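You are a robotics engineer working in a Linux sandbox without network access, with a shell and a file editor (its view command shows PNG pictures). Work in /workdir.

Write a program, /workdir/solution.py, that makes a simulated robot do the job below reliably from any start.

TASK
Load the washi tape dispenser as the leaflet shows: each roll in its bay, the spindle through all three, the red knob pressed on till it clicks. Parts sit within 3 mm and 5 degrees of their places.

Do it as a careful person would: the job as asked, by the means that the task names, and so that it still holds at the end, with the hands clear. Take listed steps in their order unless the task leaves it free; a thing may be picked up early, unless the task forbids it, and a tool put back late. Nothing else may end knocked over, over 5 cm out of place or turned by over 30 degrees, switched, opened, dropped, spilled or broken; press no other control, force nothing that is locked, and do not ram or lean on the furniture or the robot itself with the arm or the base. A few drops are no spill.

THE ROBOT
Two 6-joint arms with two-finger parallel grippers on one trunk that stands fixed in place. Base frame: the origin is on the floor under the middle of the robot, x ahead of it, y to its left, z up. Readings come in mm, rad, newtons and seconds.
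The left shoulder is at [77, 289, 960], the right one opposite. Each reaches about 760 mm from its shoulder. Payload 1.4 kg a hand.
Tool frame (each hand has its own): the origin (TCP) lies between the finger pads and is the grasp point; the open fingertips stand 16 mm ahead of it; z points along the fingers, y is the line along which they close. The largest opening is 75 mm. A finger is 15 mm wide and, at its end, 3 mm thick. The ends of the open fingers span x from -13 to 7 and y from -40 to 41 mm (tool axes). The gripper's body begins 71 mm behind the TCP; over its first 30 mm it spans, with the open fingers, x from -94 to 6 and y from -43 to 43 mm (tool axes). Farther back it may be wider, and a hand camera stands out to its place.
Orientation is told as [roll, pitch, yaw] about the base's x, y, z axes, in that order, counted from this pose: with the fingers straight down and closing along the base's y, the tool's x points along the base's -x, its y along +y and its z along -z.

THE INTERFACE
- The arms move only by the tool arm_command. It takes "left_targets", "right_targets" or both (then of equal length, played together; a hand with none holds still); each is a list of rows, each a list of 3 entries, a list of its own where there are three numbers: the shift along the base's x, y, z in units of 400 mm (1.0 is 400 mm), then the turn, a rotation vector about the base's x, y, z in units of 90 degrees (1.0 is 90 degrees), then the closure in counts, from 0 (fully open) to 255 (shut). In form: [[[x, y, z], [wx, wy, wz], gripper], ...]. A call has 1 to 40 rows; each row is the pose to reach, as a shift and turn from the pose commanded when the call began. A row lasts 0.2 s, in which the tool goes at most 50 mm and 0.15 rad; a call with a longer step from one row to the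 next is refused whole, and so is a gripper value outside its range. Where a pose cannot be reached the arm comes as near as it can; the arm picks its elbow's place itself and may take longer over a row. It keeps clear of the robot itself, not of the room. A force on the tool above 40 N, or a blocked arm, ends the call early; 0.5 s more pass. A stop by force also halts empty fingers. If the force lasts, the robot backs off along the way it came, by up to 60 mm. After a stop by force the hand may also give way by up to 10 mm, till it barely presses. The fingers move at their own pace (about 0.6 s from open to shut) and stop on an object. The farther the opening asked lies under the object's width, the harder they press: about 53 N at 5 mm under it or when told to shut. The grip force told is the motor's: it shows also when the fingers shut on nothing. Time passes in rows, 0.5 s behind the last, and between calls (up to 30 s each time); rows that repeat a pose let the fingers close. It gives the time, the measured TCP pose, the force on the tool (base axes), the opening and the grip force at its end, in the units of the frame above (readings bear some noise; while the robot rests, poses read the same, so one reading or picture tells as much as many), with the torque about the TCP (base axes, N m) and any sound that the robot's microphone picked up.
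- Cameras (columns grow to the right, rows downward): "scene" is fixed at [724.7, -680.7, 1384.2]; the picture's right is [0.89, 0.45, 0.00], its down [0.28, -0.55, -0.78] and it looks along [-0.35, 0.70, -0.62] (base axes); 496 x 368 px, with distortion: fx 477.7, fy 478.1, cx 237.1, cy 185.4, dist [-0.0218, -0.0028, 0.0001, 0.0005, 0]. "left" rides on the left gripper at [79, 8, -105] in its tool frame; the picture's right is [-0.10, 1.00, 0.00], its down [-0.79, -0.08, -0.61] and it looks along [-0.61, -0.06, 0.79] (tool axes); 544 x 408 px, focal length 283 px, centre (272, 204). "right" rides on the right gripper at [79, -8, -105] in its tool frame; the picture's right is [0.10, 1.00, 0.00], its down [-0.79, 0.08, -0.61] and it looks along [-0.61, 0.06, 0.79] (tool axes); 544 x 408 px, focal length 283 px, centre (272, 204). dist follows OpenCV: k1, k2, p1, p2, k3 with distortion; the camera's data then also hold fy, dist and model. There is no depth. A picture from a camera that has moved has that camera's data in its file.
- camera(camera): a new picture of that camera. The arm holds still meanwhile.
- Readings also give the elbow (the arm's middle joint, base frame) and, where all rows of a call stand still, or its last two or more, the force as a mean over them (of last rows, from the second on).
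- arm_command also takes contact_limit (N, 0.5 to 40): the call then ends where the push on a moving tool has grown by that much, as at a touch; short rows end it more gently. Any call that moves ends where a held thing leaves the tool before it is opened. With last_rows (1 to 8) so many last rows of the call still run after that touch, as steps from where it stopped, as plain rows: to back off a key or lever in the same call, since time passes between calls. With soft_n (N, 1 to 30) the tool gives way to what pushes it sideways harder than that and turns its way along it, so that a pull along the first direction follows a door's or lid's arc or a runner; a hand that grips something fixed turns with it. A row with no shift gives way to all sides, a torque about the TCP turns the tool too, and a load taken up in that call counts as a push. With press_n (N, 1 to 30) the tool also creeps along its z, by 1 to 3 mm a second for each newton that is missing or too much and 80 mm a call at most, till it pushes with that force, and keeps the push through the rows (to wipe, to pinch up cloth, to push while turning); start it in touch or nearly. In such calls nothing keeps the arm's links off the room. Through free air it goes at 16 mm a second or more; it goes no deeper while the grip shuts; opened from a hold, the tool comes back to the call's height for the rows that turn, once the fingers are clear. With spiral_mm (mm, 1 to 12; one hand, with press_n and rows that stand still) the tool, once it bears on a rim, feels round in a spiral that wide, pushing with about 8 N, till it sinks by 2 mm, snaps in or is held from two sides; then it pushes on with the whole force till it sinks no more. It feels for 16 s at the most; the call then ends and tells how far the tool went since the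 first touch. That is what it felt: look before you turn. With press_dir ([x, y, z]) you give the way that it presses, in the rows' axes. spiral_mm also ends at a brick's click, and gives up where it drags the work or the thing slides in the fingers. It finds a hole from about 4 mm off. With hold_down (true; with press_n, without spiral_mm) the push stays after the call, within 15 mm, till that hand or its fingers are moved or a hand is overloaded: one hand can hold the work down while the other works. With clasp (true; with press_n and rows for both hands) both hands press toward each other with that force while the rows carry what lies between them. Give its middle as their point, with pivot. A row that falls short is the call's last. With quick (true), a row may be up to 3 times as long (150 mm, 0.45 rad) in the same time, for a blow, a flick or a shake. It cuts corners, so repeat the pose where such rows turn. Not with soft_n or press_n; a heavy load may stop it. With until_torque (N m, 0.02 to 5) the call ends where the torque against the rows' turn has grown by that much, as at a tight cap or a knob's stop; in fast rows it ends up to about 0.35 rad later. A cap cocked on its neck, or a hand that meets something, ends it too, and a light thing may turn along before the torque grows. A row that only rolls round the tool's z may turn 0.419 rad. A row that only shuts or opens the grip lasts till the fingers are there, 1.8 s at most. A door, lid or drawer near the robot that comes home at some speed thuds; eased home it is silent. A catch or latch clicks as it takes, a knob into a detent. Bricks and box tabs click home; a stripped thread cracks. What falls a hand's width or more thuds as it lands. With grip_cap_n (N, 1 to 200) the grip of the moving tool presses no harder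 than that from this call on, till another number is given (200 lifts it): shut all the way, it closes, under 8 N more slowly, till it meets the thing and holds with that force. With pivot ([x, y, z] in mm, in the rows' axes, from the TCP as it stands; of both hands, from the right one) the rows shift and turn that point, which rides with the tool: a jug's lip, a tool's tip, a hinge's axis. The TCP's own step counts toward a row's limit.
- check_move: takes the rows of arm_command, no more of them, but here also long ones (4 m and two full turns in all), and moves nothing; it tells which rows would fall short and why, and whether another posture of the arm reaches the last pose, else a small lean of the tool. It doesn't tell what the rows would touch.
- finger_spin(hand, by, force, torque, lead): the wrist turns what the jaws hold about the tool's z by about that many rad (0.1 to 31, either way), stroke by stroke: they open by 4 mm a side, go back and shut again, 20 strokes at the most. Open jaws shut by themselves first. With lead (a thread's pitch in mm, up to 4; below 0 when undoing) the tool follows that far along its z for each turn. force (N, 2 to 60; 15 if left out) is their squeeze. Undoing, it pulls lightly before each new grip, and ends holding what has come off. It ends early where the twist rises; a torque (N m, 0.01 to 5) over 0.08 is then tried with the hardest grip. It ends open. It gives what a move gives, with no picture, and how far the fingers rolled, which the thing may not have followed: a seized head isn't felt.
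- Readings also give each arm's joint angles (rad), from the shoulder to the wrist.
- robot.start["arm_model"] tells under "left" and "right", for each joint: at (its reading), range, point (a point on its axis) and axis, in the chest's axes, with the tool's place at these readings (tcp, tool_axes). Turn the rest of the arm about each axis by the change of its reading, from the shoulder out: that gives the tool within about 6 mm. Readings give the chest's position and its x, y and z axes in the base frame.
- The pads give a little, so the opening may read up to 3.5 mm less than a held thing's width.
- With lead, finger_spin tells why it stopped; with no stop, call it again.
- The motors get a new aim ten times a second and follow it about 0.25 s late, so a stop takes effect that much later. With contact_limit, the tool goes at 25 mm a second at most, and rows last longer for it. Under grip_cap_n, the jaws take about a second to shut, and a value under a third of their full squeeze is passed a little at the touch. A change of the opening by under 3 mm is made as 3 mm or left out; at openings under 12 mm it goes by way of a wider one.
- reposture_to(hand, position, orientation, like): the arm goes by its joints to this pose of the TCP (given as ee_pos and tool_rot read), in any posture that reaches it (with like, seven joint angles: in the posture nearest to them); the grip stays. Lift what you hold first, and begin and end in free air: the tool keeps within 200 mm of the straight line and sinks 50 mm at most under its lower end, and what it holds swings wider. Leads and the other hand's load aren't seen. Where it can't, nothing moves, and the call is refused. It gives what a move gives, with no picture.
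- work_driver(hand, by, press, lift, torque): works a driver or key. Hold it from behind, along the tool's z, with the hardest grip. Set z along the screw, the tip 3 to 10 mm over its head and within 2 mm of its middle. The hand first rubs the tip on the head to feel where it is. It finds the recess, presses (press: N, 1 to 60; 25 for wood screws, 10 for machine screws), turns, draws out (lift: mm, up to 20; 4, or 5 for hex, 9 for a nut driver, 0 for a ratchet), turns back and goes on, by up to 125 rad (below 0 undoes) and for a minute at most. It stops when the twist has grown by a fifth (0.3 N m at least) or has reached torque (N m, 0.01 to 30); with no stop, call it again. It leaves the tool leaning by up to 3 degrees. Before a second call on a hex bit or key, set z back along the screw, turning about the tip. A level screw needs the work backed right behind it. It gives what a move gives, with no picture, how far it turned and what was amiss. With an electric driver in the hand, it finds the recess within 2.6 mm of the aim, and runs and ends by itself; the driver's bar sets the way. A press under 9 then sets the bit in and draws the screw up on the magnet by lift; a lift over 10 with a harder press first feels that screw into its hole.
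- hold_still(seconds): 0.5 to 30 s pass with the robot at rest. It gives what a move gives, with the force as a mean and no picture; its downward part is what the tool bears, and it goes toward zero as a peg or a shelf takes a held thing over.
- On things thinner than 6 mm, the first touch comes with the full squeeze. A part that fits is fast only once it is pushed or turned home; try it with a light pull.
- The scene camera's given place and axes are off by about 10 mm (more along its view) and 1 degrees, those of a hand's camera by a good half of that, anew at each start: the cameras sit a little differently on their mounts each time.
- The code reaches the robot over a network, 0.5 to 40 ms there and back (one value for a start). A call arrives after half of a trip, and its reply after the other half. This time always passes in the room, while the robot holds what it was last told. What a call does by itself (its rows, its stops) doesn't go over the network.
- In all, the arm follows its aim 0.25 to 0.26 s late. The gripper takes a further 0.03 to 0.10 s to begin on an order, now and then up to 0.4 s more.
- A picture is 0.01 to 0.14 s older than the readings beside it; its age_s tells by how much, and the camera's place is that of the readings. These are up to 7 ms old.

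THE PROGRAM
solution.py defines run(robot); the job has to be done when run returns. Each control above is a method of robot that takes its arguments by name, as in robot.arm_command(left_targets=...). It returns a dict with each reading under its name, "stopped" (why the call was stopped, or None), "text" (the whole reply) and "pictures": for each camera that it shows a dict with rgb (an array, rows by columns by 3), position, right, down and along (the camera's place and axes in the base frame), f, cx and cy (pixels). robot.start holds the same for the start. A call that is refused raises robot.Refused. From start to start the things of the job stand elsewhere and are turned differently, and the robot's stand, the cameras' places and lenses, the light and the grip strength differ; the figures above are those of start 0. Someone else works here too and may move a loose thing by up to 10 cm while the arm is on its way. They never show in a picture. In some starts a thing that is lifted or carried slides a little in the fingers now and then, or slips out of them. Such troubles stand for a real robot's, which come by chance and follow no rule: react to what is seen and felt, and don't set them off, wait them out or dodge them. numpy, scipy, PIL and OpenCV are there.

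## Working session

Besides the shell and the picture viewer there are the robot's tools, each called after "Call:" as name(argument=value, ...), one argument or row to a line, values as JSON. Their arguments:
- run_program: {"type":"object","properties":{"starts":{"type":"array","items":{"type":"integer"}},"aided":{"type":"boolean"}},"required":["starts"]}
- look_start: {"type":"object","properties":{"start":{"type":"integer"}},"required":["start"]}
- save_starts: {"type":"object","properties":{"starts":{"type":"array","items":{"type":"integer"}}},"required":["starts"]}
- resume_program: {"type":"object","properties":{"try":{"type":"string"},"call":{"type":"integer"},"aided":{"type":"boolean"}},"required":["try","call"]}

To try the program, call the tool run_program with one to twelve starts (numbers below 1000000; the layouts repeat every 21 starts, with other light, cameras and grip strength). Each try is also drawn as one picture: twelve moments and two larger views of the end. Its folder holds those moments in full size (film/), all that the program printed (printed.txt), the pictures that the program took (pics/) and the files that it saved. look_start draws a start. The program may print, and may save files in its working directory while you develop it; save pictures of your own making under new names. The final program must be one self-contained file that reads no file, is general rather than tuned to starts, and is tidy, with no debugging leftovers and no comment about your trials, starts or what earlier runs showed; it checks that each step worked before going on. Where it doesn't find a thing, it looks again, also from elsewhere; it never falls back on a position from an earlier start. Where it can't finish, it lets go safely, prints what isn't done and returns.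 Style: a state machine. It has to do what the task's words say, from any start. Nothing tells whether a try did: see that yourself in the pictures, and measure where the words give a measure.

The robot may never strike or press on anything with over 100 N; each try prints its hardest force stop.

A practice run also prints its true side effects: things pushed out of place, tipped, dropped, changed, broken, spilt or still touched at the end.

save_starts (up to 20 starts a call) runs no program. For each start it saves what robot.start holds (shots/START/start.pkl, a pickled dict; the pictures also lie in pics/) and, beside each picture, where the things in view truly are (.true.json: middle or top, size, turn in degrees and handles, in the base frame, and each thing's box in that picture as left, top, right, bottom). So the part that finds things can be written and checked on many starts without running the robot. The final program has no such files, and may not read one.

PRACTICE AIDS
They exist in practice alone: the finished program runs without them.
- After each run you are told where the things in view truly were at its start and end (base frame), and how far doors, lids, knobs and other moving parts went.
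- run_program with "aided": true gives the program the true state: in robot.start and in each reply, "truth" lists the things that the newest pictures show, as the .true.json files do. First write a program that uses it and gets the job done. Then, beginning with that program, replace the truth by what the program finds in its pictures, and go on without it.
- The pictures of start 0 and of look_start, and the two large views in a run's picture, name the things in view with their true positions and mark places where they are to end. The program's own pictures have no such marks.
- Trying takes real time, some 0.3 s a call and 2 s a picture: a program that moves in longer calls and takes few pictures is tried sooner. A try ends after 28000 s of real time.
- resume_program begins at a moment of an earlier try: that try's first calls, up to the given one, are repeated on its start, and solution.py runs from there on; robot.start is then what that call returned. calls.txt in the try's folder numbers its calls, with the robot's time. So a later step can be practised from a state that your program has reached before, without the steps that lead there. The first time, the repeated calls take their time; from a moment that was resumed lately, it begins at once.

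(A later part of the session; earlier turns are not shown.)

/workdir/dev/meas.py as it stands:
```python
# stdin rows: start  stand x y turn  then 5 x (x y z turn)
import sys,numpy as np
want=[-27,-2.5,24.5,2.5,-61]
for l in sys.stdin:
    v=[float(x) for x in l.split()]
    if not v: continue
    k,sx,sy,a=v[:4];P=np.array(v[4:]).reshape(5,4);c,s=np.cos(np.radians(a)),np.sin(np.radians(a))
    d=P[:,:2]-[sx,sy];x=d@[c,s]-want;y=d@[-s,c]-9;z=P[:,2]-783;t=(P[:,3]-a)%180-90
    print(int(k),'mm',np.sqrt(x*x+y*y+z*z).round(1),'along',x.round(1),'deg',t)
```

Call:
run_program(
  starts=[112,113,114,115,116,117,118,119,120,121,122,123],
)

```text
start 112: the program ran to its end; ended at 644 s after 396 calls; force stops 0; side effects: none; picture: runs/036_start112/film.png
truly, at the start (base frame, mm): dispenser stand middle [589.0, 91.0, 772.0], turned 146.0 degrees; teal washi roll middle [513.0, 188.0, 750.0], turned 46.0 degrees; pink washi roll middle [457.0, 263.0, 748.0], turned -12.0 degrees; yellow washi roll middle [388.0, 139.0, 753.0], turned -23.0 degrees; spindle middle [494.0, 43.0, 764.0], turned -40.0 degrees; red end knob middle [475.0, -19.0, 749.0], turned 15.0 degrees; spindle rest middle [499.0, 39.0, 752.0], turned -40.0 degrees; dispenser leaflet middle [667.0, 262.0, 880.0], turned -45.0 degrees
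truly, at the end (base frame, mm): dispenser stand middle [536.0, 177.0, 772.0], turned -50.0 degrees; teal washi roll middle [525.0, 205.0, 783.0], turned 40.0 degrees; pink washi roll middle [542.0, 184.0, 783.0], turned -140.0 degrees; yellow washi roll middle [558.0, 165.0, 783.0], turned -140.0 degrees; spindle middle [545.0, 181.0, 783.0], turned -141.0 degrees; red end knob middle [504.0, 230.0, 783.0], turned 39.0 degrees; dispenser leaflet middle [667.0, 262.0, 880.0], turned -45.0 degrees; spindle rest middle [498.0, 39.0, 752.0], turned -41.0 degrees

start 113: the program ran to its end; ended at 634 s after 382 calls; force stops 0; side effects: none; picture: runs/036_start113/film.png
truly, at the start (base frame, mm): dispenser stand middle [510.0, 46.0, 772.0], turned -55.0 degrees; teal washi roll middle [434.0, 163.0, 750.0], turned 47.0 degrees; pink washi roll middle [605.0, -83.0, 748.0], turned 3.0 degrees; yellow washi roll middle [317.0, 46.0, 753.0], turned 117.0 degrees; spindle middle [501.0, -140.0, 764.0], turned -54.0 degrees; red end knob middle [394.0, 26.0, 749.0], turned -73.0 degrees; spindle rest middle [505.0, -145.0, 752.0], turned -54.0 degrees; dispenser leaflet middle [652.0, 129.0, 880.0], turned -45.0 degrees
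truly, at the end (base frame, mm): dispenser stand middle [460.0, 61.0, 772.0], turned -60.0 degrees; teal washi roll middle [455.0, 89.0, 783.0], turned 30.0 degrees; pink washi roll middle [466.0, 68.0, 783.0], turned 30.0 degrees; yellow washi roll middle [479.0, 45.0, 783.0], turned -150.0 degrees; spindle middle [469.0, 63.0, 783.0], turned -150.0 degrees; red end knob middle [437.0, 118.0, 783.0], turned 30.0 degrees; spindle rest middle [504.0, -145.0, 752.0], turned -55.0 degrees; dispenser leaflet middle [652.0, 129.0, 880.0], turned -45.0 degrees
fetch: the stand isn't where it was
set_down: stopped in row 6 (left hand): the held thing left the tool; the commanded pose is now the measured one
seat_roll: something is in the way

start 114: the program ran to its end; ended at 481 s after 313 calls; force stops 0; side effects: none; picture: runs/036_start114/film.png
truly, at the start (base frame, mm): dispenser stand middle [547.0, -28.0, 772.0], turned -91.0 degrees; teal washi roll middle [436.0, -11.0, 750.0], turned 14.0 degrees; pink washi roll middle [503.0, 162.0, 748.0], turned -18.0 degrees; yellow washi roll middle [416.0, 134.0, 753.0], turned 61.0 degrees; spindle middle [487.0, -186.0, 764.0], turned -103.0 degrees; red end knob middle [504.0, 241.0, 749.0], turned -169.0 degrees; spindle rest middle [486.0, -192.0, 752.0], turned -103.0 degrees; red-wheeled roller middle [440.0, -351.0, 767.0], turned 60.0 degrees; roller rest middle [472.0, -340.0, 754.0], turned -90.0 degrees; plain fluted roller middle [504.0, -340.0, 767.0], turned 42.0 degrees; dispenser leaflet middle [708.0, -37.0, 880.0], turned -90.0 degrees; bearing block middle [417.0, -510.0, 752.0], turned -90.0 degrees
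truly, at the end (base frame, mm): dispenser stand middle [543.0, -23.0, 772.0], turned -80.0 degrees; teal washi roll middle [548.0, 4.0, 783.0], turned 10.0 degrees; pink washi roll middle [552.0, -20.0, 783.0], turned -170.0 degrees; yellow washi roll middle [556.0, -45.0, 783.0], turned -170.0 degrees; spindle middle [553.0, -24.0, 783.0], turned -170.0 degrees; red end knob middle [542.0, 38.0, 783.0], turned -170.0 degrees; red-wheeled roller middle [440.0, -351.0, 767.0], turned 60.0 degrees; roller rest middle [472.0, -340.0, 754.0], turned -90.0 degrees; plain fluted roller middle [504.0, -340.0, 767.0], turned 42.0 degrees; spindle rest middle [485.0, -192.0, 752.0], turned -102.0 degrees; bearing block middle [417.0, -510.0, 752.0], turned -90.0 degrees; bearing block middle [417.0, -570.0, 752.0], turned -90.0 degrees

start 115: the program ran to its end; ended at 545 s after 334 calls; force stops 0; side effects: none; picture: runs/036_start115/film.png
truly, at the start (base frame, mm): dispenser stand middle [580.0, -94.0, 772.0], turned -3.0 degrees; teal washi roll middle [541.0, 181.0, 750.0], turned 115.0 degrees; pink washi roll middle [450.0, 139.0, 748.0], turned 71.0 degrees; yellow washi roll middle [602.0, 85.0, 753.0], turned 165.0 degrees; spindle middle [459.0, 24.0, 764.0], turned -110.0 degrees; red end knob middle [534.0, 248.0, 749.0], turned 24.0 degrees; spindle rest middle [457.0, 18.0, 752.0], turned -110.0 degrees; red-wheeled roller middle [490.0, -301.0, 767.0], turned 60.0 degrees; roller rest middle [522.0, -290.0, 754.0], turned -90.0 degrees; plain fluted roller middle [554.0, -290.0, 767.0], turned 42.0 degrees; bearing block middle [467.0, -460.0, 752.0], turned -90.0 degrees
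truly, at the end (base frame, mm): dispenser stand middle [600.0, -19.0, 772.0], turned -80.0 degrees; teal washi roll middle [604.0, 9.0, 783.0], turned 10.0 degrees; pink washi roll middle [609.0, -16.0, 783.0], turned -170.0 degrees; yellow washi roll middle [613.0, -42.0, 783.0], turned -170.0 degrees; spindle middle [610.0, -20.0, 783.0], turned -170.0 degrees; red end knob middle [599.0, 42.0, 783.0], turned -170.0 degrees; red-wheeled roller middle [490.0, -301.0, 767.0], turned 60.0 degrees; bearing block middle [467.0, -460.0, 752.0], turned -90.0 degrees; roller rest middle [522.0, -290.0, 754.0], turned -90.0 degrees; plain fluted roller middle [554.0, -290.0, 767.0], turned 42.0 degrees; spindle rest middle [458.0, 18.0, 752.0], turned -108.0 degrees
fetch: the teal isn't where it was expected

start 116: the program ran to its end; ended at 464 s after 277 calls; force stops 0; side effects: none; picture: runs/036_start116/film.png
truly, at the start (base frame, mm): dispenser stand middle [579.0, -40.0, 772.0], turned -34.0 degrees; teal washi roll middle [360.0, 65.0, 750.0], turned 101.0 degrees; pink washi roll middle [454.0, 144.0, 748.0], turned 141.0 degrees; yellow washi roll middle [485.0, 73.0, 753.0], turned 117.0 degrees; spindle middle [477.0, -96.0, 764.0], turned -32.0 degrees; red end knob middle [326.0, 126.0, 749.0], turned -33.0 degrees; spindle rest middle [482.0, -99.0, 752.0], turned -32.0 degrees; red-wheeled roller middle [701.0, -291.0, 767.0], turned 105.0 degrees; roller rest middle [716.0, -260.0, 754.0], turned -45.0 degrees; plain fluted roller middle [738.0, -238.0, 767.0], turned 87.0 degrees
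truly, at the end (base frame, mm): dispenser stand middle [518.0, -19.0, 772.0], turned -40.0 degrees; teal washi roll middle [503.0, 5.0, 783.0], turned -130.0 degrees; pink washi roll middle [523.0, -11.0, 783.0], turned -130.0 degrees; yellow washi roll middle [542.0, -27.0, 783.0], turned 50.0 degrees; spindle middle [526.0, -14.0, 783.0], turned -130.0 degrees; red end knob middle [477.0, 27.0, 783.0], turned 50.0 degrees; spindle rest middle [482.0, -100.0, 752.0], turned -32.0 degrees; dispenser leaflet middle [637.0, 147.0, 880.0], turned -45.0 degrees

start 117: the program ran to its end; ended at 537 s after 324 calls; force stops 0; side effects: none; picture: runs/036_start117/film.png
truly, at the start (base frame, mm): dispenser stand middle [551.0, -64.0, 772.0], turned -41.0 degrees; teal washi roll middle [432.0, 33.0, 750.0], turned -152.0 degrees; pink washi roll middle [348.0, 3.0, 748.0], turned -148.0 degrees; yellow washi roll middle [417.0, -94.0, 753.0], turned -63.0 degrees; spindle middle [519.0, -220.0, 764.0], turned -59.0 degrees; red end knob middle [695.0, -166.0, 749.0], turned -80.0 degrees; spindle rest middle [522.0, -225.0, 752.0], turned -59.0 degrees; dispenser leaflet middle [652.0, 58.0, 880.0], turned -45.0 degrees
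truly, at the end (base frame, mm): dispenser stand middle [539.0, -58.0, 772.0], turned -50.0 degrees; teal washi roll middle [529.0, -31.0, 783.0], turned -140.0 degrees; pink washi roll middle [545.0, -51.0, 783.0], turned -140.0 degrees; yellow washi roll middle [561.0, -70.0, 783.0], turned 40.0 degrees; spindle middle [548.0, -54.0, 783.0], turned -140.0 degrees; red end knob middle [507.0, -5.0, 783.0], turned 40.0 degrees; spindle rest middle [522.0, -225.0, 752.0], turned -60.0 degrees
fetch: the pink isn't where it was expected

start 118: the program ran to its end; ended at 465 s after 293 calls; force stops 0; side effects: none; picture: runs/036_start118/film.png
truly, at the start (base frame, mm): dispenser stand middle [547.0, 68.0, 772.0], turned 41.0 degrees; teal washi roll middle [429.0, 178.0, 750.0], turned -144.0 degrees; pink washi roll middle [276.0, 226.0, 748.0], turned 136.0 degrees; yellow washi roll middle [330.0, 75.0, 753.0], turned -165.0 degrees; spindle middle [452.0, -5.0, 764.0], turned -41.0 degrees; red end knob middle [339.0, 251.0, 749.0], turned 152.0 degrees; spindle rest middle [456.0, -9.0, 752.0], turned -41.0 degrees; dispenser leaflet middle [617.0, 235.0, 880.0], turned -45.0 degrees
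truly, at the end (base frame, mm): dispenser stand middle [482.0, 76.0, 772.0], turned -40.0 degrees; teal washi roll middle [467.0, 101.0, 783.0], turned -130.0 degrees; pink washi roll middle [486.0, 84.0, 783.0], turned 50.0 degrees; yellow washi roll middle [506.0, 68.0, 783.0], turned 50.0 degrees; spindle middle [490.0, 82.0, 783.0], turned -130.0 degrees; red end knob middle [441.0, 122.0, 783.0], turned -130.0 degrees; dispenser leaflet middle [617.0, 235.0, 880.0], turned -45.0 degrees; spindle rest middle [456.0, -9.0, 752.0], turned -42.0 degrees
fetch: the pink isn't where it was expected

start 119: the program ran to its end; ended at 502 s after 306 calls; force stops 0; side effects: none; picture: runs/036_start119/film.png
truly, at the start (base frame, mm): dispenser stand middle [539.0, 63.0, 772.0], turned -171.0 degrees; teal washi roll middle [542.0, 164.0, 750.0], turned 1.0 degrees; pink washi roll middle [560.0, 234.0, 748.0], turned 108.0 degrees; yellow washi roll middle [596.0, -43.0, 753.0], turned 19.0 degrees; spindle middle [533.0, -133.0, 764.0], turned -87.0 degrees; red end knob middle [475.0, -46.0, 749.0], turned 129.0 degrees; spindle rest middle [533.0, -140.0, 752.0], turned -87.0 degrees; red-wheeled roller middle [490.0, -301.0, 767.0], turned 60.0 degrees; roller rest middle [522.0, -290.0, 754.0], turned -90.0 degrees; plain fluted roller middle [554.0, -290.0, 767.0], turned 42.0 degrees; bearing block middle [467.0, -460.0, 752.0], turned -90.0 degrees
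truly, at the end (base frame, mm): dispenser stand middle [538.0, 42.0, 772.0], turned -70.0 degrees; teal washi roll middle [537.0, 71.0, 783.0], turned -160.0 degrees; pink washi roll middle [546.0, 47.0, 783.0], turned 20.0 degrees; yellow washi roll middle [555.0, 22.0, 783.0], turned -160.0 degrees; spindle middle [548.0, 43.0, 783.0], turned -160.0 degrees; red end knob middle [526.0, 102.0, 783.0], turned -160.0 degrees; red-wheeled roller middle [490.0, -301.0, 767.0], turned 60.0 degrees; bearing block middle [467.0, -460.0, 752.0], turned -90.0 degrees; roller rest middle [522.0, -290.0, 754.0], turned -90.0 degrees; plain fluted roller middle [554.0, -290.0, 767.0], turned 42.0 degrees; bearing block middle [467.0, -520.0, 752.0], turned -90.0 degrees; spindle rest middle [533.0, -139.0, 752.0], turned -87.0 degrees

start 120: the program ran to its end; ended at 493 s after 299 calls; force stops 0; side effects: none; picture: runs/036_start120/film.png
truly, at the start (base frame, mm): dispenser stand middle [535.0, 62.0, 772.0], turned 134.0 degrees; teal washi roll middle [409.0, 194.0, 750.0], turned -11.0 degrees; pink washi roll middle [274.0, 212.0, 748.0], turned 89.0 degrees; yellow washi roll middle [334.0, 157.0, 753.0], turned 56.0 degrees; spindle middle [457.0, -14.0, 764.0], turned -57.0 degrees; red end knob middle [375.0, 77.0, 749.0], turned 159.0 degrees; spindle rest middle [461.0, -19.0, 752.0], turned -57.0 degrees; dispenser leaflet middle [649.0, 167.0, 880.0], turned -47.0 degrees
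truly, at the end (base frame, mm): dispenser stand middle [472.0, 99.0, 772.0], turned -52.0 degrees; teal washi roll middle [463.0, 126.0, 783.0], turned 38.0 degrees; pink washi roll middle [478.0, 107.0, 783.0], turned -142.0 degrees; yellow washi roll middle [493.0, 86.0, 783.0], turned -142.0 degrees; spindle middle [481.0, 103.0, 783.0], turned -142.0 degrees; red end knob middle [442.0, 153.0, 783.0], turned -142.0 degrees; dispenser leaflet middle [649.0, 167.0, 880.0], turned -47.0 degrees; spindle rest middle [460.0, -20.0, 752.0], turned -57.0 degrees
thread_spindle: right hand out of reach, approached as far as the arm can: row 7 (row 7: the arm would meet the other arm; short by 6.0 mm and 0.017 rad)

start 121: the program ran to its end; ended at 499 s after 309 calls; force stops 0; side effects: none; picture: runs/036_start121/film.png
truly, at the start (base frame, mm): dispenser stand middle [508.0, 17.0, 772.0], turned -53.0 degrees; teal washi roll middle [445.0, 131.0, 750.0], turned -125.0 degrees; pink washi roll middle [386.0, 177.0, 748.0], turned -131.0 degrees; yellow washi roll middle [280.0, 9.0, 753.0], turned 57.0 degrees; spindle middle [574.0, -175.0, 764.0], turned -47.0 degrees; red end knob middle [629.0, -130.0, 749.0], turned 56.0 degrees; dispenser leaflet middle [625.0, 139.0, 880.0], turned -47.0 degrees
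truly, at the end (base frame, mm): dispenser stand middle [501.0, 1.0, 772.0], turned -41.0 degrees; teal washi roll middle [486.0, 26.0, 783.0], turned 49.0 degrees; pink washi roll middle [505.0, 10.0, 783.0], turned -131.0 degrees; yellow washi roll middle [525.0, -7.0, 783.0], turned 49.0 degrees; spindle middle [509.0, 6.0, 783.0], turned -131.0 degrees; red end knob middle [461.0, 47.0, 783.0], turned -131.0 degrees; spindle rest middle [578.0, -180.0, 752.0], turned -47.0 degrees; dispenser leaflet middle [625.0, 139.0, 880.0], turned -47.0 degrees

start 122: the program ran to its end; ended at 723 s after 483 calls; force stops 0; side effects: none; picture: runs/036_start122/film.png
truly, at the start (base frame, mm): dispenser stand middle [567.0, -43.0, 772.0], turned -87.0 degrees; teal washi roll middle [566.0, -228.0, 750.0], turned 133.0 degrees; pink washi roll middle [566.0, 125.0, 748.0], turned 86.0 degrees; yellow washi roll middle [460.0, 42.0, 753.0], turned -44.0 degrees; spindle middle [451.0, -77.0, 764.0], turned -76.0 degrees; red end knob middle [469.0, 116.0, 749.0], turned -176.0 degrees; spindle rest middle [453.0, -83.0, 752.0], turned -76.0 degrees; red-wheeled roller middle [490.0, -401.0, 767.0], turned 60.0 degrees; roller rest middle [522.0, -390.0, 754.0], turned -90.0 degrees; plain fluted roller middle [554.0, -390.0, 767.0], turned 42.0 degrees; dispenser leaflet middle [737.0, -85.0, 880.0], turned -90.0 degrees
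truly, at the end (base frame, mm): dispenser stand middle [561.0, -38.0, 772.0], turned -89.0 degrees; teal washi roll middle [570.0, -10.0, 783.0], turned -179.0 degrees; pink washi roll middle [570.0, -35.0, 783.0], turned 1.0 degrees; yellow washi roll middle [570.0, -62.0, 783.0], turned -179.0 degrees; spindle middle [570.0, -40.0, 783.0], turned -179.0 degrees; red end knob middle [569.0, 23.0, 783.0], turned -179.0 degrees; red-wheeled roller middle [490.0, -401.0, 767.0], turned 60.0 degrees; roller rest middle [522.0, -390.0, 754.0], turned -90.0 degrees; plain fluted roller middle [554.0, -390.0, 767.0], turned 42.0 degrees; spindle rest middle [453.0, -83.0, 752.0], turned -75.0 degrees; bearing block middle [467.0, -560.0, 752.0], turned -90.0 degrees; bearing block middle [467.0, -620.0, 752.0], turned -90.0 degrees
fetch: the pink isn't where it was expected
seat_roll: the pink roll doesn't go down into its bay
seat_roll: the pink roll doesn't go down into its bay
seat_roll: the pink roll doesn't go down into its bay

start 123: the program ran to its end; ended at 412 s after 264 calls; force stops 0; side effects: none; picture: runs/036_start123/film.png
truly, at the start (base frame, mm): dispenser stand middle [554.0, -10.0, 772.0], turned -44.0 degrees; teal washi roll middle [384.0, 41.0, 750.0], turned -157.0 degrees; pink washi roll middle [403.0, 155.0, 748.0], turned -46.0 degrees; yellow washi roll middle [431.0, -56.0, 753.0], turned 168.0 degrees; spindle middle [535.0, -142.0, 764.0], turned -66.0 degrees; red end knob middle [356.0, 112.0, 749.0], turned -22.0 degrees; spindle rest middle [538.0, -148.0, 752.0], turned -66.0 degrees; dispenser leaflet middle [652.0, 129.0, 880.0], turned -45.0 degrees
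truly, at the end (base frame, mm): dispenser stand middle [540.0, -11.0, 772.0], turned -59.0 degrees; teal washi roll middle [534.0, 17.0, 783.0], turned -149.0 degrees; pink washi roll middle [546.0, -4.0, 783.0], turned 31.0 degrees; yellow washi roll middle [560.0, -27.0, 783.0], turned -149.0 degrees; spindle middle [549.0, -9.0, 783.0], turned -149.0 degrees; red end knob middle [517.0, 45.0, 783.0], turned 31.0 degrees; spindle rest middle [537.0, -148.0, 752.0], turned -67.0 degrees; dispenser leaflet middle [652.0, 129.0, 880.0], turned -45.0 degrees
```

```bash
cd /workdir/dev; export OMP_NUM_THREADS=1 OPENBLAS_NUM_THREADS=1; python meas.py <<'E'
112 536 177 -50 525 205 783 40 542 184 783 -140 558 165 783 -140 545 181 783 -141 504 230 783 39
113 460 61 -60 455 89 783 30 466 68 783 30 479 45 783 -150 469 63 783 -150 437 118 783 30
114 543 -23 -80 548 4 783 10 552 -20 783 -170 556 -45 783 -170 553 -24 783 -170 542 38 783 -170
115 600 -19 -80 604 9 783 10 609 -16 783 -170 613 -42 783 -170 610 -20 783 -170 599 42 783 -170
116 518 -19 -40 503 5 783 -130 523 -11 783 -130 542 -27 783 50 526 -14 783 -130 477 27 783 50
117 539 -58 -50 529 -31 783 -140 545 -51 783 -140 561 -70 783 40 548 -54 783 -140 507 -5 783 40
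118 482 76 -40 467 101 783 -130 486 84 783 50 506 68 783 50 490 82 783 -130 441 122 783 -130
119 538 42 -70 537 71 783 -160 546 47 783 20 555 22 783 -160 548 43 783 -160 526 102 783 -160
120 472 99 -52 463 126 783 38 478 107 783 -142 493 86 783 -142 481 103 783 -142 442 153 783 -142
121 501 1 -41 486 26 783 49 505 10 783 -131 525 -7 783 49 509 6 783 -131 461 47 783 -131
122 561 -38 -89 570 -10 783 -179 570 -35 783 1 570 -62 783 -179 570 -40 783 -179 569 23 783 -179
123 540 -11 -59 534 17 783 -149 546 -4 783 31 560 -27 783 -149 549 -9 783 -149 517 45 783 31
E
grep -c snap ../runs/036*/log.txt | tr '\n' ' '; for k in 113 120 122; do ./sum.sh 036_start$k | cut -c1-700; done
```

```text
112 mm [1.6 1.  1.2 0.5 0.6] along [-1.5  1.  -1.2  0.2 -0.2] deg [ 0.  0.  0. -1. -1.]
113 mm [0.7 0.6 1.3 0.3 0.4] along [ 0.3 -0.6 -1.1  0.3  0.1] deg [0. 0. 0. 0. 0.]
114 mm [1.4 1.2 0.6 0.7 1. ] along [ 1.3  1.1 -0.6  0.2  0.8] deg [0. 0. 0. 0. 0.]
115 mm [0.2 1.2 0.5 0.7 1. ] along [0.1 1.1 0.4 0.2 0.8] deg [0. 0. 0. 0. 0.]
116 mm [0.3 1.2 1.  0.4 0.1] along [ 0.1  1.2 -1.   0.4  0. ] deg [0. 0. 0. 0. 0.]
117 mm [0.7 1.  1.2 0.5 0.6] along [-0.1  1.  -1.2  0.2 -0.2] deg [0. 0. 0. 0. 0.]
118 mm [0.8 0.5 1.  0.8 0.1] along [-0.6  0.4 -1.  -0.2  0. ] deg [0. 0. 0. 0. 0.]
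119 mm [0.6 0.6 0.2 0.7 0.6] along [-0.6  0.5  0.1 -0.   0.5] deg [0. 0. 0. 0. 0.]
120 mm [0.6 0.7 1.4 0.6 0.6] along [ 0.2 -0.1 -1.3 -0.1 -0. ] deg [0. 0. 0. 0. 0.]
121 mm [0.7 0.6 1.3 0.3 0.8] along [-0.7 -0.4 -1.1  0.3  0.6] deg [0. 0. 0. 0. 0.]
122 mm [1.  0.3 0.5 0.3 0.2] along [-0.8 -0.3 -0.3 -0.3  0.1] deg [0. 0. 0. 0. 0.]
123 mm [0.3 0.5 0.5 0.5 1.2] along [-0.1 -0.4 -0.5  0.4  1.2] deg [0. 0. 0. 0. 0.]
../runs/036_start112/log.txt:1 ../runs/036_start113/log.txt:1 ../runs/036_start114/log.txt:1 ../runs/036_start115/log.txt:1 ../runs/036_start116/log.txt:1 ../runs/036_start117/log.txt:1 ../runs/036_start118/log.txt:1 ../runs/036_start119/log.txt:1 ../runs/036_start120/log.txt:1 ../runs/036_start121/log.txt:1 ../runs/036_start122/log.txt:1 ../runs/036_start123/log.txt:1 --- 036_start113
9 stand left 1.7 [460. 60.]
33 teal right 1.0 load (38r sta-0.03) {stand 0.43} !!38 the stand isn't where it was!!~
43 stand left 1.7 [460. 60.] <58 'stopped in row 6 (left hand): the held thin> !!59 stopped in row 6 (left hand): the held thing left th!! {stand 0.70}
65 stand left 1.7 [460. 60.]
87 teal right 1.0 load go104:0.7~... rel[0.2 -2.2 1.4]
128 pink right 1.1 load !!148 something is in the way!!... rel[0.4 -0.2 0.]
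182 yellow left 1.4 load~... rel[-0.5 0.3 1.4]
222 spindle right 2.1 load~.... i102/0:-0.2 i85/1.0:-4. i55/0:1. i20/0:0.6 i0/1.0:0.4
287 knob left 1.9 load~~...... eng2.5:7.1. eng2:7.8.. eng1.5:-0.4 p20 <366 'heard: snap']>
 tea[0.3 0.3 -0.2] 1.0 pin[0.2 -0. -0.6] 0.2 yel[-0.8 0.1 -0.] 0.2 spi[0.7 -0.3 0.6] 0.4 kno[0.7 -0.2 -0.1] 0.2 | end cpu 98 pics 148
--- 036_start120
9 stand left 1.7 [480. 100.]
34 stand left 1.7 [480. 100.]~
59 teal left 0.7 load~~... rel[0.1 -0. 1.6]
105 pink left 1.6 load~~... rel[1. 0.5 4.7]
144 yellow left 1.5 load (148l spi0.34)~... rel[0.4 0.2 2.3]
181 spindle right 1.9 load~.~.~ i102/0:0.6 i85/1.0:-6.4 i55/0:0.6 i20/0:2.6 i20/1.0:-0.8 i0/1.0:7.3 <228 'right hand out of reach, approached as far > !!229 right hand out of reach, approached as far as the ar!! go234:0.6~ {knob 0.65}
244 knob left 2.3 load~~... eng2.5:-0.7 p20 <283 'heard: snap']>
 tea[0.3 0.2 -0.4] 1.5 pin[0.1 0.2 -0.3] 0.1 yel[-0.8 -0.1 -0.2] 0.2 spi[0.6 0.1 0.7] 0.2 kno[1.3 0.1 0.1] 0.2 | end cpu 75 pics 121
--- 036_start122
9 stand right 1.7 [560. -40.]
38 stand right 1.7 [560. -40.]
64 teal right 0.7 load... rel[0.2 -1.4 2.7]
100 pink left 1.2 load (104l pin-0.26) (104r pin-0.25) !!104 the pink isn't where it was expected!! {pink 0.67}
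117 pink left 1.4 load~~~... rel[1.9 0. 11.8]. rel[1. 0. 12.4].. rel[1.8 0.2 11.2] !!169 the pink roll doesn't go down into its bay!!~...... rel[1.6 -0. 10.9]. rel[1.4 -0.4 11.2]. rel[1.9 -0.1 11.3] !!223 the pink roll doesn't go down into its bay!!.... rel[1.7 0.1 11.2]. rel[1.1 -0.2 11.8].. rel[1.6 -0. 11.5] !!279 the pink roll doesn't go down into its bay!!~
296 pink left 1.3 load~...~.. rel[-0. 0.3 4.6]
344 yellow right 2.2 load~...~ rel[1. -0. 0.5]
378 spindle right 2.2 load.. i102/0:6.5 i102/1.0:-3.7 i85/1.0:-4.3 i55/0:-0.7 i20/0:1.9 i0/1.0:-1.1
425 knob left 1.9 load.. eng2.5:-0.8 p20 <467 'heard: snap']>
 tea[-0.3 0.1 -0.1] 1.0 pin[0.2 0.1 -0.1] 0.6 yel[-0. 0.1 -0.2] 0.9 spi[0.8 -0. 0.4] 0.4 kno[1. -0. -0.1] 0.2 | end cpu 104 pics 215
```

```bash
cd /workdir/dev; awk '$1>=117 && $1<=200' ../runs/036_start122/log.txt | grep -E "glide|bring|before|loosen|clasp|go " | cut -c1-220; echo; awk '$1>=296 && $1<=344' ../runs/036_start122/log.txt | grep -E "glide|bring|before|loosen|clasp|go " | cut -c1-220; python see2.py 1 3 036_start122:148l 036_start122:149r 036_start122:152l 036_start122:153r 2>&1 | tail -3; sed -n 1,30p see2.py
```

```text
117 go left 1 2.0
121   glide left 0 miss 1.9 [ 1.2 -1.2 -0.8]
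123   glide left 0 miss 1.7 [-1.  -0.4 -1.4]
124   glide left 1 miss 2.1 [-1.4 -0.1 -1.5]
125   glide left 2 miss 2.1 [-1.4 -0.9 -1.4]
126   glide left 3 miss 1.3 [-0.3  0.5 -1.2]
128 clasp pink 46.2 [-0.8  0.3  0.8 -0.1 -0.2  0. ]
129   glide left 0 miss 3.3 [0.4 0.2 3.2]
130     loosen pink left [ 6.   1.5  0.3 -0.  -0.6 -0.2]
130 go left 2 2.0
131 go right 1 2.0
134     loosen pink left [ 3.2 -0.9  0.3  0.  -0.8  0.3]
134     loosen spindle right [ 2.5  4.   2.5  0.5 -1.5  2.1]
135   glide left 0 miss 0.7 [-0.6  0.1  0.4]
137 bring pink [-0.5  9.  98. ] off [ 0.2  0.5 -1.2] 0.4 in hand [-5.1  0.5  7.2 -0.2 -2.  -0.1]
138   glide left 0 miss 1.5 [ 0.6 -0.5 -1.3]
140 bring pink [-2.5  9.  75. ] off [ 1.4 -1.7  1.7] 0.3 in hand [-5.1  0.5  7.4 -0.2 -1.7 -0.2]
141   glide left 0 miss 1.4 [0.9 0.4 0.9]
142   glide left 1 miss 3.8 [-1.7  1.1 -3.2]
143   glide left 2 miss 1.3 [0.1 0.1 1.3]
144   glide left 3 miss 1.9 [0.4 0.3 1.8]
146 bring pink [-3.3  9.  60. ] off [ 0.  -0.6 -2.3] 0.2 in hand [-5.1  0.6  7.3 -0.3 -1.6 -0.2]
147   glide left 0 miss 10.0 [ 0.3  2.4 -9.7]
149 before release [ 1.9  0.  11.8]
150   glide left 0 miss 1.3 [-0.4  0.1  1.2]
151   glide left 1 miss 2.2 [0.3 0.6 2.1]
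152   glide left 2 miss 2.1 [0.1 0.3 2.1]
153   glide left 3 miss 1.6 [0.8 0.4 1.4]
155 bring pink [-4.3  9.  60. ] off [-0.2 -0.6 -1.7] 0.3 in hand [-5.1  0.6  7.2 -0.2 -1.6 -0.1]
156   glide left 0 miss 10.7 [ -0.1   2.4 -10.4]
158 before release [ 1.   0.  12.4]
159   glide left 0 miss 1.9 [ 0.5 -0.3  1.8]
160   glide left 1 miss 2.2 [-0.2 -1.4  1.7]
161   glide left 2 miss 0.9 [ 0.2 -0.7  0.5]
163 bring pink [-2.5  9.  60. ] off [-1.7 -0.  -1.4] 0.4 in hand [-5.1  0.6  7.2 -0.2 -1.6 -0.1]
164   glide left 0 miss 0.6 [-0.  -0.3 -0.5]
166 bring pink [-2.5  9.  60. ] off [-0.7  0.4  0.2] 0.2 in hand [-5.1  0.6  7.2 -0.2 -1.6 -0.1]
167   glide left 0 miss 9.4 [-0.2  1.6 -9.3]
169 before release [ 1.8  0.2 11.2]
169 TROUBLE the pink roll doesn't go down into its bay
170   glide left 0 miss 1.6 [ 0.1 -1.1  1.2]
171   glide right 0 miss 0.7 [-0.   0.3 -0.6]
173 go right 1 2.0
175     loosen spindle left [-2.8 -4.6 -2.3 -0.1  1.3 -1.6]
175 go right 1 2.0
177 go right 1 2.0
178 go right 2 1.7
182   glide left 0 miss 0.6 [ 0.4 -0.3 -0.3]
184 bring pink [-0.5  9.  98. ] off [-1.2 -0.   0.4] 0.4 in hand [-5.1  0.5  7.2 -0.3 -1.7 -0.2]
185   glide left 0 miss 0.9 [ 0.  -0.8 -0.2]
187 bring pink [-0.5  9.  98. ] off [-1.5 -0.   0.1] 0.1 in hand [-5.1  0.5  7.2 -0.4 -1.7 -0.2]
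188   glide left 0 miss 1.0 [ 0.5 -0.6  0.5]
190 bring pink [-0.5  9.  98. ] off [-0.6 -0.3 -0.4] 0.0 in hand [-5.1  0.6  7.2 -0.4 -1.8 -0.3]
191   glide left 0 miss 1.6 [0.6 0.8 1.2]
193 bring pink [-2.5  9.  75. ] off [ 1.3 -1.4 -1.6] 0.1 in hand [-5.1  0.6  7.2 -0.4 -1.7 -0.3]
194   glide left 0 miss 2.0 [ 0.1  0.2 -2. ]
195   glide left 1 miss 1.5 [-0.2  1.2 -0.8]
196   glide left 2 miss 1.1 [ 1.  -0.1  0.1]
197   glide left 3 miss 1.5 [-0.6  1.1 -0.6]
199 bring pink [-3.3  9.  60. ] off [1.8 0.5 1. ] 0.2 in hand [-5.1  0.6  7.2 -0.5 -1.7 -0.3]
200   glide left 0 miss 1.1 [0.5 0.8 0.5]

296 go left 1 2.0
300   glide left 0 miss 1.2 [0.9 0.6 0.5]
302   glide left 0 miss 2.0 [ 1.  -0.9 -1.4]
303   glide left 1 miss 1.9 [ 1.1 -0.5 -1.4]
304   glide left 2 miss 2.1 [-0.9  0.7 -1.7]
305   glide left 3 miss 1.9 [-1.1  0.9 -1.2]
307 clasp pink 46.3 [-1.1  0.2  0.7 -0.3 -0.3 -0.3]
308   glide left 0 miss 2.0 [-0.7  0.3  1.9]
309 go left 2 1.4
310 go right 1 2.0
313     loosen pink left [-0.6 -1.   0.5  0.  -0.3  0.3]
314   glide left 0 miss 1.8 [ 0.1 -0.4  1.8]
315   glide left 1 miss 1.3 [ 0.9 -0.8  0.1]
316   glide left 2 miss 1.3 [-0.2  0.6 -1.1]
317   glide left 3 miss 2.5 [ 1.2 -0.3  2.1]
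319 bring pink [-0.5  9.  98. ] off [ 0.6 -1.7 -2.1] 0.1 in hand [-1.1  0.6 -0.4 -0.1  0.4 -0.1]
320   glide left 0 miss 1.9 [ 0.2  1.4 -1.2]
322 bring pink [-2.5  9.  75. ] off [ 2.2 -0.8  1.2] 0.2 in hand [-1.2  0.6 -0.4 -0.1  0.4 -0.1]
323   glide left 0 miss 1.3 [ 0.5 -1.   0.5]
325 bring pink [-2.5  9.  75. ] off [-0.8 -0.9 -0.8] 0.2 in hand [-1.2  0.6 -0.4 -0.2  0.5 -0.1]
326   glide left 0 miss 2.1 [ 1.6 -0.2  1.3]
327   glide left 1 miss 2.1 [1.  0.6 1.7]
328   glide left 2 miss 2.1 [-1.   0.4  1.8]
329   glide left 3 miss 1.6 [ 0.5 -0.2  1.5]
331     loosen pink left [ 0.5 -0.2 -2.6 -0.1 -1.2  0. ]
331 bring pink [-3.3  9.  60. ] off [-0.5 -0.4 -4. ] 0.5 in hand [ 1.4  0.5  0.8 -0.3  0.8 -0.2]
332   glide left 0 miss 1.7 [ 0.8 -0.3  1.4]
333   glide left 1 miss 2.9 [-0.9  0.5 -2.7]
334   glide left 2 miss 1.6 [ 0.4 -0.1  1.6]
335   glide left 3 miss 1.0 [ 0.3  0.1 -0.9]
337 bring pink [-3.3  9.  60. ] off [ 0.1 -0.   1.2] 0.2 in hand [ 1.2  0.6  0.6 -0.3  0.8 -0.2]
338   glide left 0 miss 3.6 [-0.5  0.7 -3.5]
340 before release [-0.   0.3  4.6]
342   glide left 0 miss 1.7 [0.1 0.4 1.6]
344 go left 1 2.0
from lib import *
# see2.py k cols RUN:call[hand] ...
ims=[];C={}
for a in sys.argv[3:]:
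    run,c=a.split(':');L=C.setdefault(run,None) or Looks(run);C[run]=L;h=c.lstrip('0123456789') or 'lr'
    ims+=L.ims([int(c.rstrip('lr'))],float(sys.argv[1]),hands=h)
grid(ims,int(sys.argv[2]))
```

```bash
cd /workdir/dev; export OMP_NUM_THREADS=1 OPENBLAS_NUM_THREADS=1; grep -E "^ *(127|128|129|130|134|149|340) " ../runs/036_start122/log.txt | cut -c1-200; python see2.py 1.2 2 036_start122:127l 036_start122:130l 036_start122:149l 036_start122:149r 036_start122:340l 036_start122:340r
```

```text
127     pic 53 l pink 0.86 
128 clasp pink 46.2 [-0.8  0.3  0.8 -0.1 -0.2  0. ]
129   glide left 0 miss 3.3 [0.4 0.2 3.2]
130     loosen pink left [ 6.   1.5  0.3 -0.  -0.6 -0.2]
130     pic 54 l pink 0.63 
130 == STATE seat_roll
130 CHECKPOINT seat_roll
130 go left 2 2.0
134     pic 56 l stand 0.68 
134     pic 56 l teal 0.83 
134     loosen pink left [ 3.2 -0.9  0.3  0.  -0.8  0.3]
134     pic 56 l pink 0.63 
134     pic 56 l spindle 0.42 LOW
134     pic 56 r stand 0.78 
134     pic 56 r teal 0.75 
134     pic 56 r pink 0.61 
134     loosen spindle right [ 2.5  4.   2.5  0.5 -1.5  2.1]
134     pic 56 r spindle 0.50 
149     pic 64 l stand 0.73 
149     pic 64 l pink 0.83 
149     pic 64 r stand 0.81 
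149     pic 64 r pink 0.60 
149 before release [ 1.9  0.  11.8]
340     pic 155 l stand 0.72 
340     pic 155 r stand 0.84 
340     pic 155 r pink 0.63 
340 before release [-0.   0.3  4.6]
```

View /workdir/v/a.png

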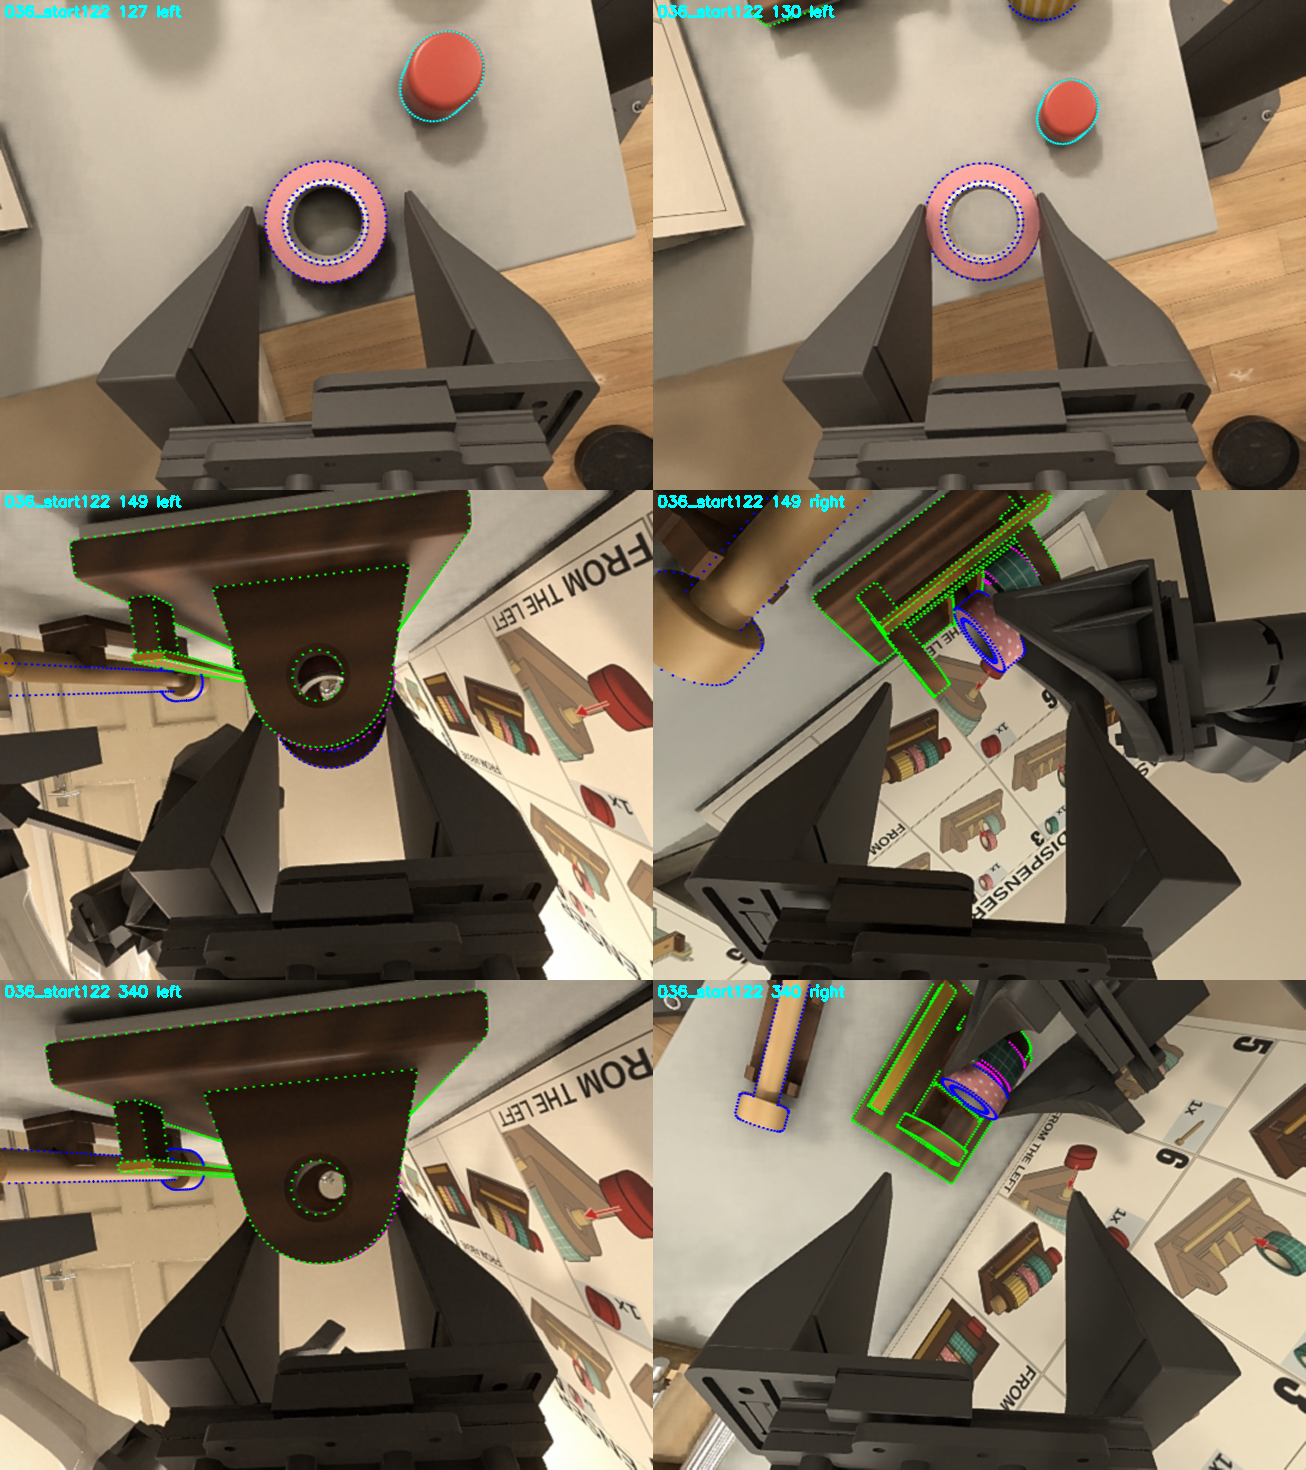

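```bash
cd /workdir/dev; export OMP_NUM_THREADS=1 OPENBLAS_NUM_THREADS=1; awk '$1>=128 && $1<=182' ../runs/036_start113/log.txt | grep -E "glide|bring|before|loosen|clasp|go |TROUB" | cut -c1-200; echo; awk '$1>=190 && $1<=244' ../runs/036_start120/log.txt | grep -E "glide|bring|insert|go |TROUB|TEXT" | cut -c1-200; awk '$1>=287 && $1<=370' ../runs/036_start113/log.txt | grep -E "bring|engage|loosen|clasp|go |TROUB" | cut -c1-200
```

```text
128 go left 1 2.0
129 go right 2 1.2
133   glide right 0 miss 2.3 [ 0.5  0.4 -2.2]
134   glide right 1 miss 1.4 [-0.4  0.6 -1.2]
136   glide right 0 miss 1.8 [ 0.2 -1.8 -0.2]
137   glide right 1 miss 0.9 [ 0.2 -0.8 -0.2]
139 clasp pink 46.3 [ 0.2  0.5  0.5  0.  -0.1  0. ]
140   glide right 0 miss 7.0 [3.1 1.5 6. ]
141 go right 2 1.1
142 go left 1 2.0
146   glide right 0 miss 3.3 [ 1.3 -0.9 -2.8]
147   glide right 1 miss 5.3 [2.5 1.1 4.5]
148   glide right 2 miss 8.2 [2.  1.1 7.9]
148 TROUBLE something is in the way
149   glide right 0 miss 3.8 [-0.5 -0.8 -3.6]
151 go left 1 2.0
153 go left 1 1.7
155 go left 1 1.6
156 go left 1 2.0
160   glide right 0 miss 2.7 [2.2 0.5 1.5]
161   glide right 1 miss 1.0 [-0.6  0.7  0.1]
163 bring pink [-0.5  9.  98. ] off [-0.2 -0.1 -0.2] 0.2 in hand [ 0.2 -0.7 -0.9  0.3  1.3  0.2]
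164   glide right 0 miss 2.2 [-0.8  0.1 -2. ]
165   glide right 1 miss 2.6 [-0.4  0.6 -2.5]
166   glide right 2 miss 2.2 [ 0.6  0.1 -2.2]
167   glide right 3 miss 1.8 [-0.5  0.1 -1.7]
169 bring pink [-2.5  9.  75. ] off [1.2 0.7 1.6] 0.0 in hand [ 0.2 -0.8 -1.   0.3  1.3  0.2]
170   glide right 0 miss 4.3 [2.4 1.1 3.3]
171   glide right 1 miss 2.7 [-0.1  0.8  2.5]
172   glide right 2 miss 2.2 [-1.4 -0.2 -1.6]
173   glide right 3 miss 0.9 [0.7 0.3 0.4]
175 bring pink [-1.7  9.  60. ] off [-0.7 -0.6 -0.3] 0.4 in hand [ 0.3 -0.8 -1.1  0.3  1.2  0.2]
176   glide right 0 miss 0.9 [-0.2 -0.1  0.9]
178 before release [ 0.4 -0.2  0. ]
180   glide right 0 miss 5.0 [1.1 2.3 4.2]
182 go right 1 1.9

190   glide right 2 miss 2.8 [-2.4 -0.6 -1.2]
191   glide right 3 miss 2.7 [1.9 0.9 1.6]
193   glide right 0 miss 0.8 [-0.6 -0.1  0.5]
195   glide right 0 miss 5.4 [2.8 0.9 4.4]
196 go right 1 2.0
197 go left 1 2.0
201   glide right 0 miss 1.5 [ 1.3 -0.8  0. ]
203 bring spindle [180.5   9.   43. ] off [-0.3 -1.6  0.3] 1.0 in hand [ 0.5 -0.6 -2.4  0.  -1.6 -0.1]
204   glide right 0 miss 2.0 [-1.8  0.9 -0.3]
205   glide right 1 miss 1.4 [0.4 1.  0.9]
206   glide right 2 miss 1.1 [0.2 0.5 0.9]
207   glide right 3 miss 1.9 [-1.   1.5  0.6]
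209 bring spindle [175.5   9.   43. ] off [-0.9  0.1 -0.9] 0.2 in hand [ 2.7 -0.8 -2.3  0.  -1.5 -0. ]
212 insert 102 0 [ 0.6 -1.5 -2.9] [-57.    0.1   0.1] [477.7 100.1] -49.86383121261049
215 insert 85 1.0 [-6.4  0.7 -1.8] [-57.   -1.2   1.2] [477.7 100.1] -49.86579594502129
218 insert 55 0 [ 0.6 -1.  -0.3] [-57.   -0.2   0.4] [477.6 100.1] -49.86942210413965
221 insert 20 0 [ 2.6 -1.   0.6] [-57.    0.2   0. ] [477.6 100.1] -49.85947861401736
224 insert 20 1.0 [-0.8 -0.7  0.9] [-57.   -0.2   0.5] [477.6 100.1] -49.84913819941753
227 insert 0 1.0 [ 7.3 -1.5  1.9] [-57.    0.7  -0.5] [477.6 100.1] -49.84645895020517
228 TEXT ['right hand out of reach, approached as far as the arm can: row 7 (row 7: the arm would meet the other arm; short by 6.0 mm and 0.017 rad)']
229 TROUBLE right hand out of reach, approached as far as the arm can: row 7 (row 7: the arm would meet the other arm; short by 6.0 mm and 0.017 rad)
231   glide right 0 miss 13.6 [  7.6 -11.    1.5]
232   glide right 0 miss 2.0 [ 1.2 -1.6  0.2]
234 go left 3 0.6
236 go right 1 1.7
238 go left 1 2.0
240 go left 1 2.0
241 go right 1 1.9
243 go right 1 2.0
244 go left 1 2.0
287 go left 3 1.4 makes way 0.5
288 go right 1 2.0
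289 go left 1 2.0
301 clasp knob 26.7 [-0.2 -0.  -0.4 -0.4 -0.  -0. ]
303     loosen knob left [ 0.8  2.  -0.2  0.  -0.6 -0.6]
303 go left 2 2.0
304 go right 1 2.0
307     loosen knob left [ 1.2 -0.8 -0.9 -0.  -0.7  0.1]
313 bring knob [-81.5   9.   43. ] off [0.2 1.6 1.6] 0.3 in hand [ 0.7  1.3  0.7 -0.1  0.2 -0. ]
317 bring knob [-81.5   9.   43. ] off [-0.7 -0.2 -0.7] 0.7 in hand [ 0.8  1.3  0.6 -0.2  0.5 -0.1]
317 go right 1 2.0
324 clasp spindle 26.6 [-1.3 -0.2  0.1  0.1 -0.   0.1]
324 == STATE engage_knob
324 CHECKPOINT engage_knob
330 bring knob [-75.5   9.   43. ] off [-1.4 -3.5 -5.3] 0.9 in hand [ 0.9  1.2  0.6 -0.3  0.4 -0.2]
335 bring knob [-75.5   9.   43. ] off [-0.2 -1.1 -0.3] 0.2 in hand [ 0.9  1.2  0.5 -0.3  0.4 -0.2]
340 bring knob [-75.5   9.   43. ] off [0.4 1.9 0.1] 0.3 in hand [ 0.9  1.2  0.5 -0.3  0.4 -0.2]
345 bring knob [-75.5   9.   43. ] off [ 0.1  0.8 -0.1] 0.0 in hand [ 1.   1.1  0.4 -0.4  0.4 -0.2]
346 engage 2.5 left to go 7.1 [-63.3  11.7  43.4] [62.6  7.9 44.4]
351 bring knob [-75.5   9.   43. ] off [ 0.2  0.2 -0.1] 0.2 in hand [ 1.   1.1  0.4 -0.4  0.3 -0.2]
352 engage 2 left to go 7.8 [-63.8  12.3  43.3] [63.   8.4 43.3]
359 bring knob [-75.5   9.   43. ] off [-0.2  0.4 -0.7] 0.1 in hand [ 0.9  1.1  0.4 -0.4  0.4 -0.2]
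363 bring knob [-75.5   9.   43. ] off [-0.  -0.3  0.7] 0.1 in hand [ 1.   1.2  0.5 -0.4  0.3 -0.2]
364 engage 1.5 left to go -0.4 [-59.7   9.9  43.4] [59.4  8.5 44. ]
```

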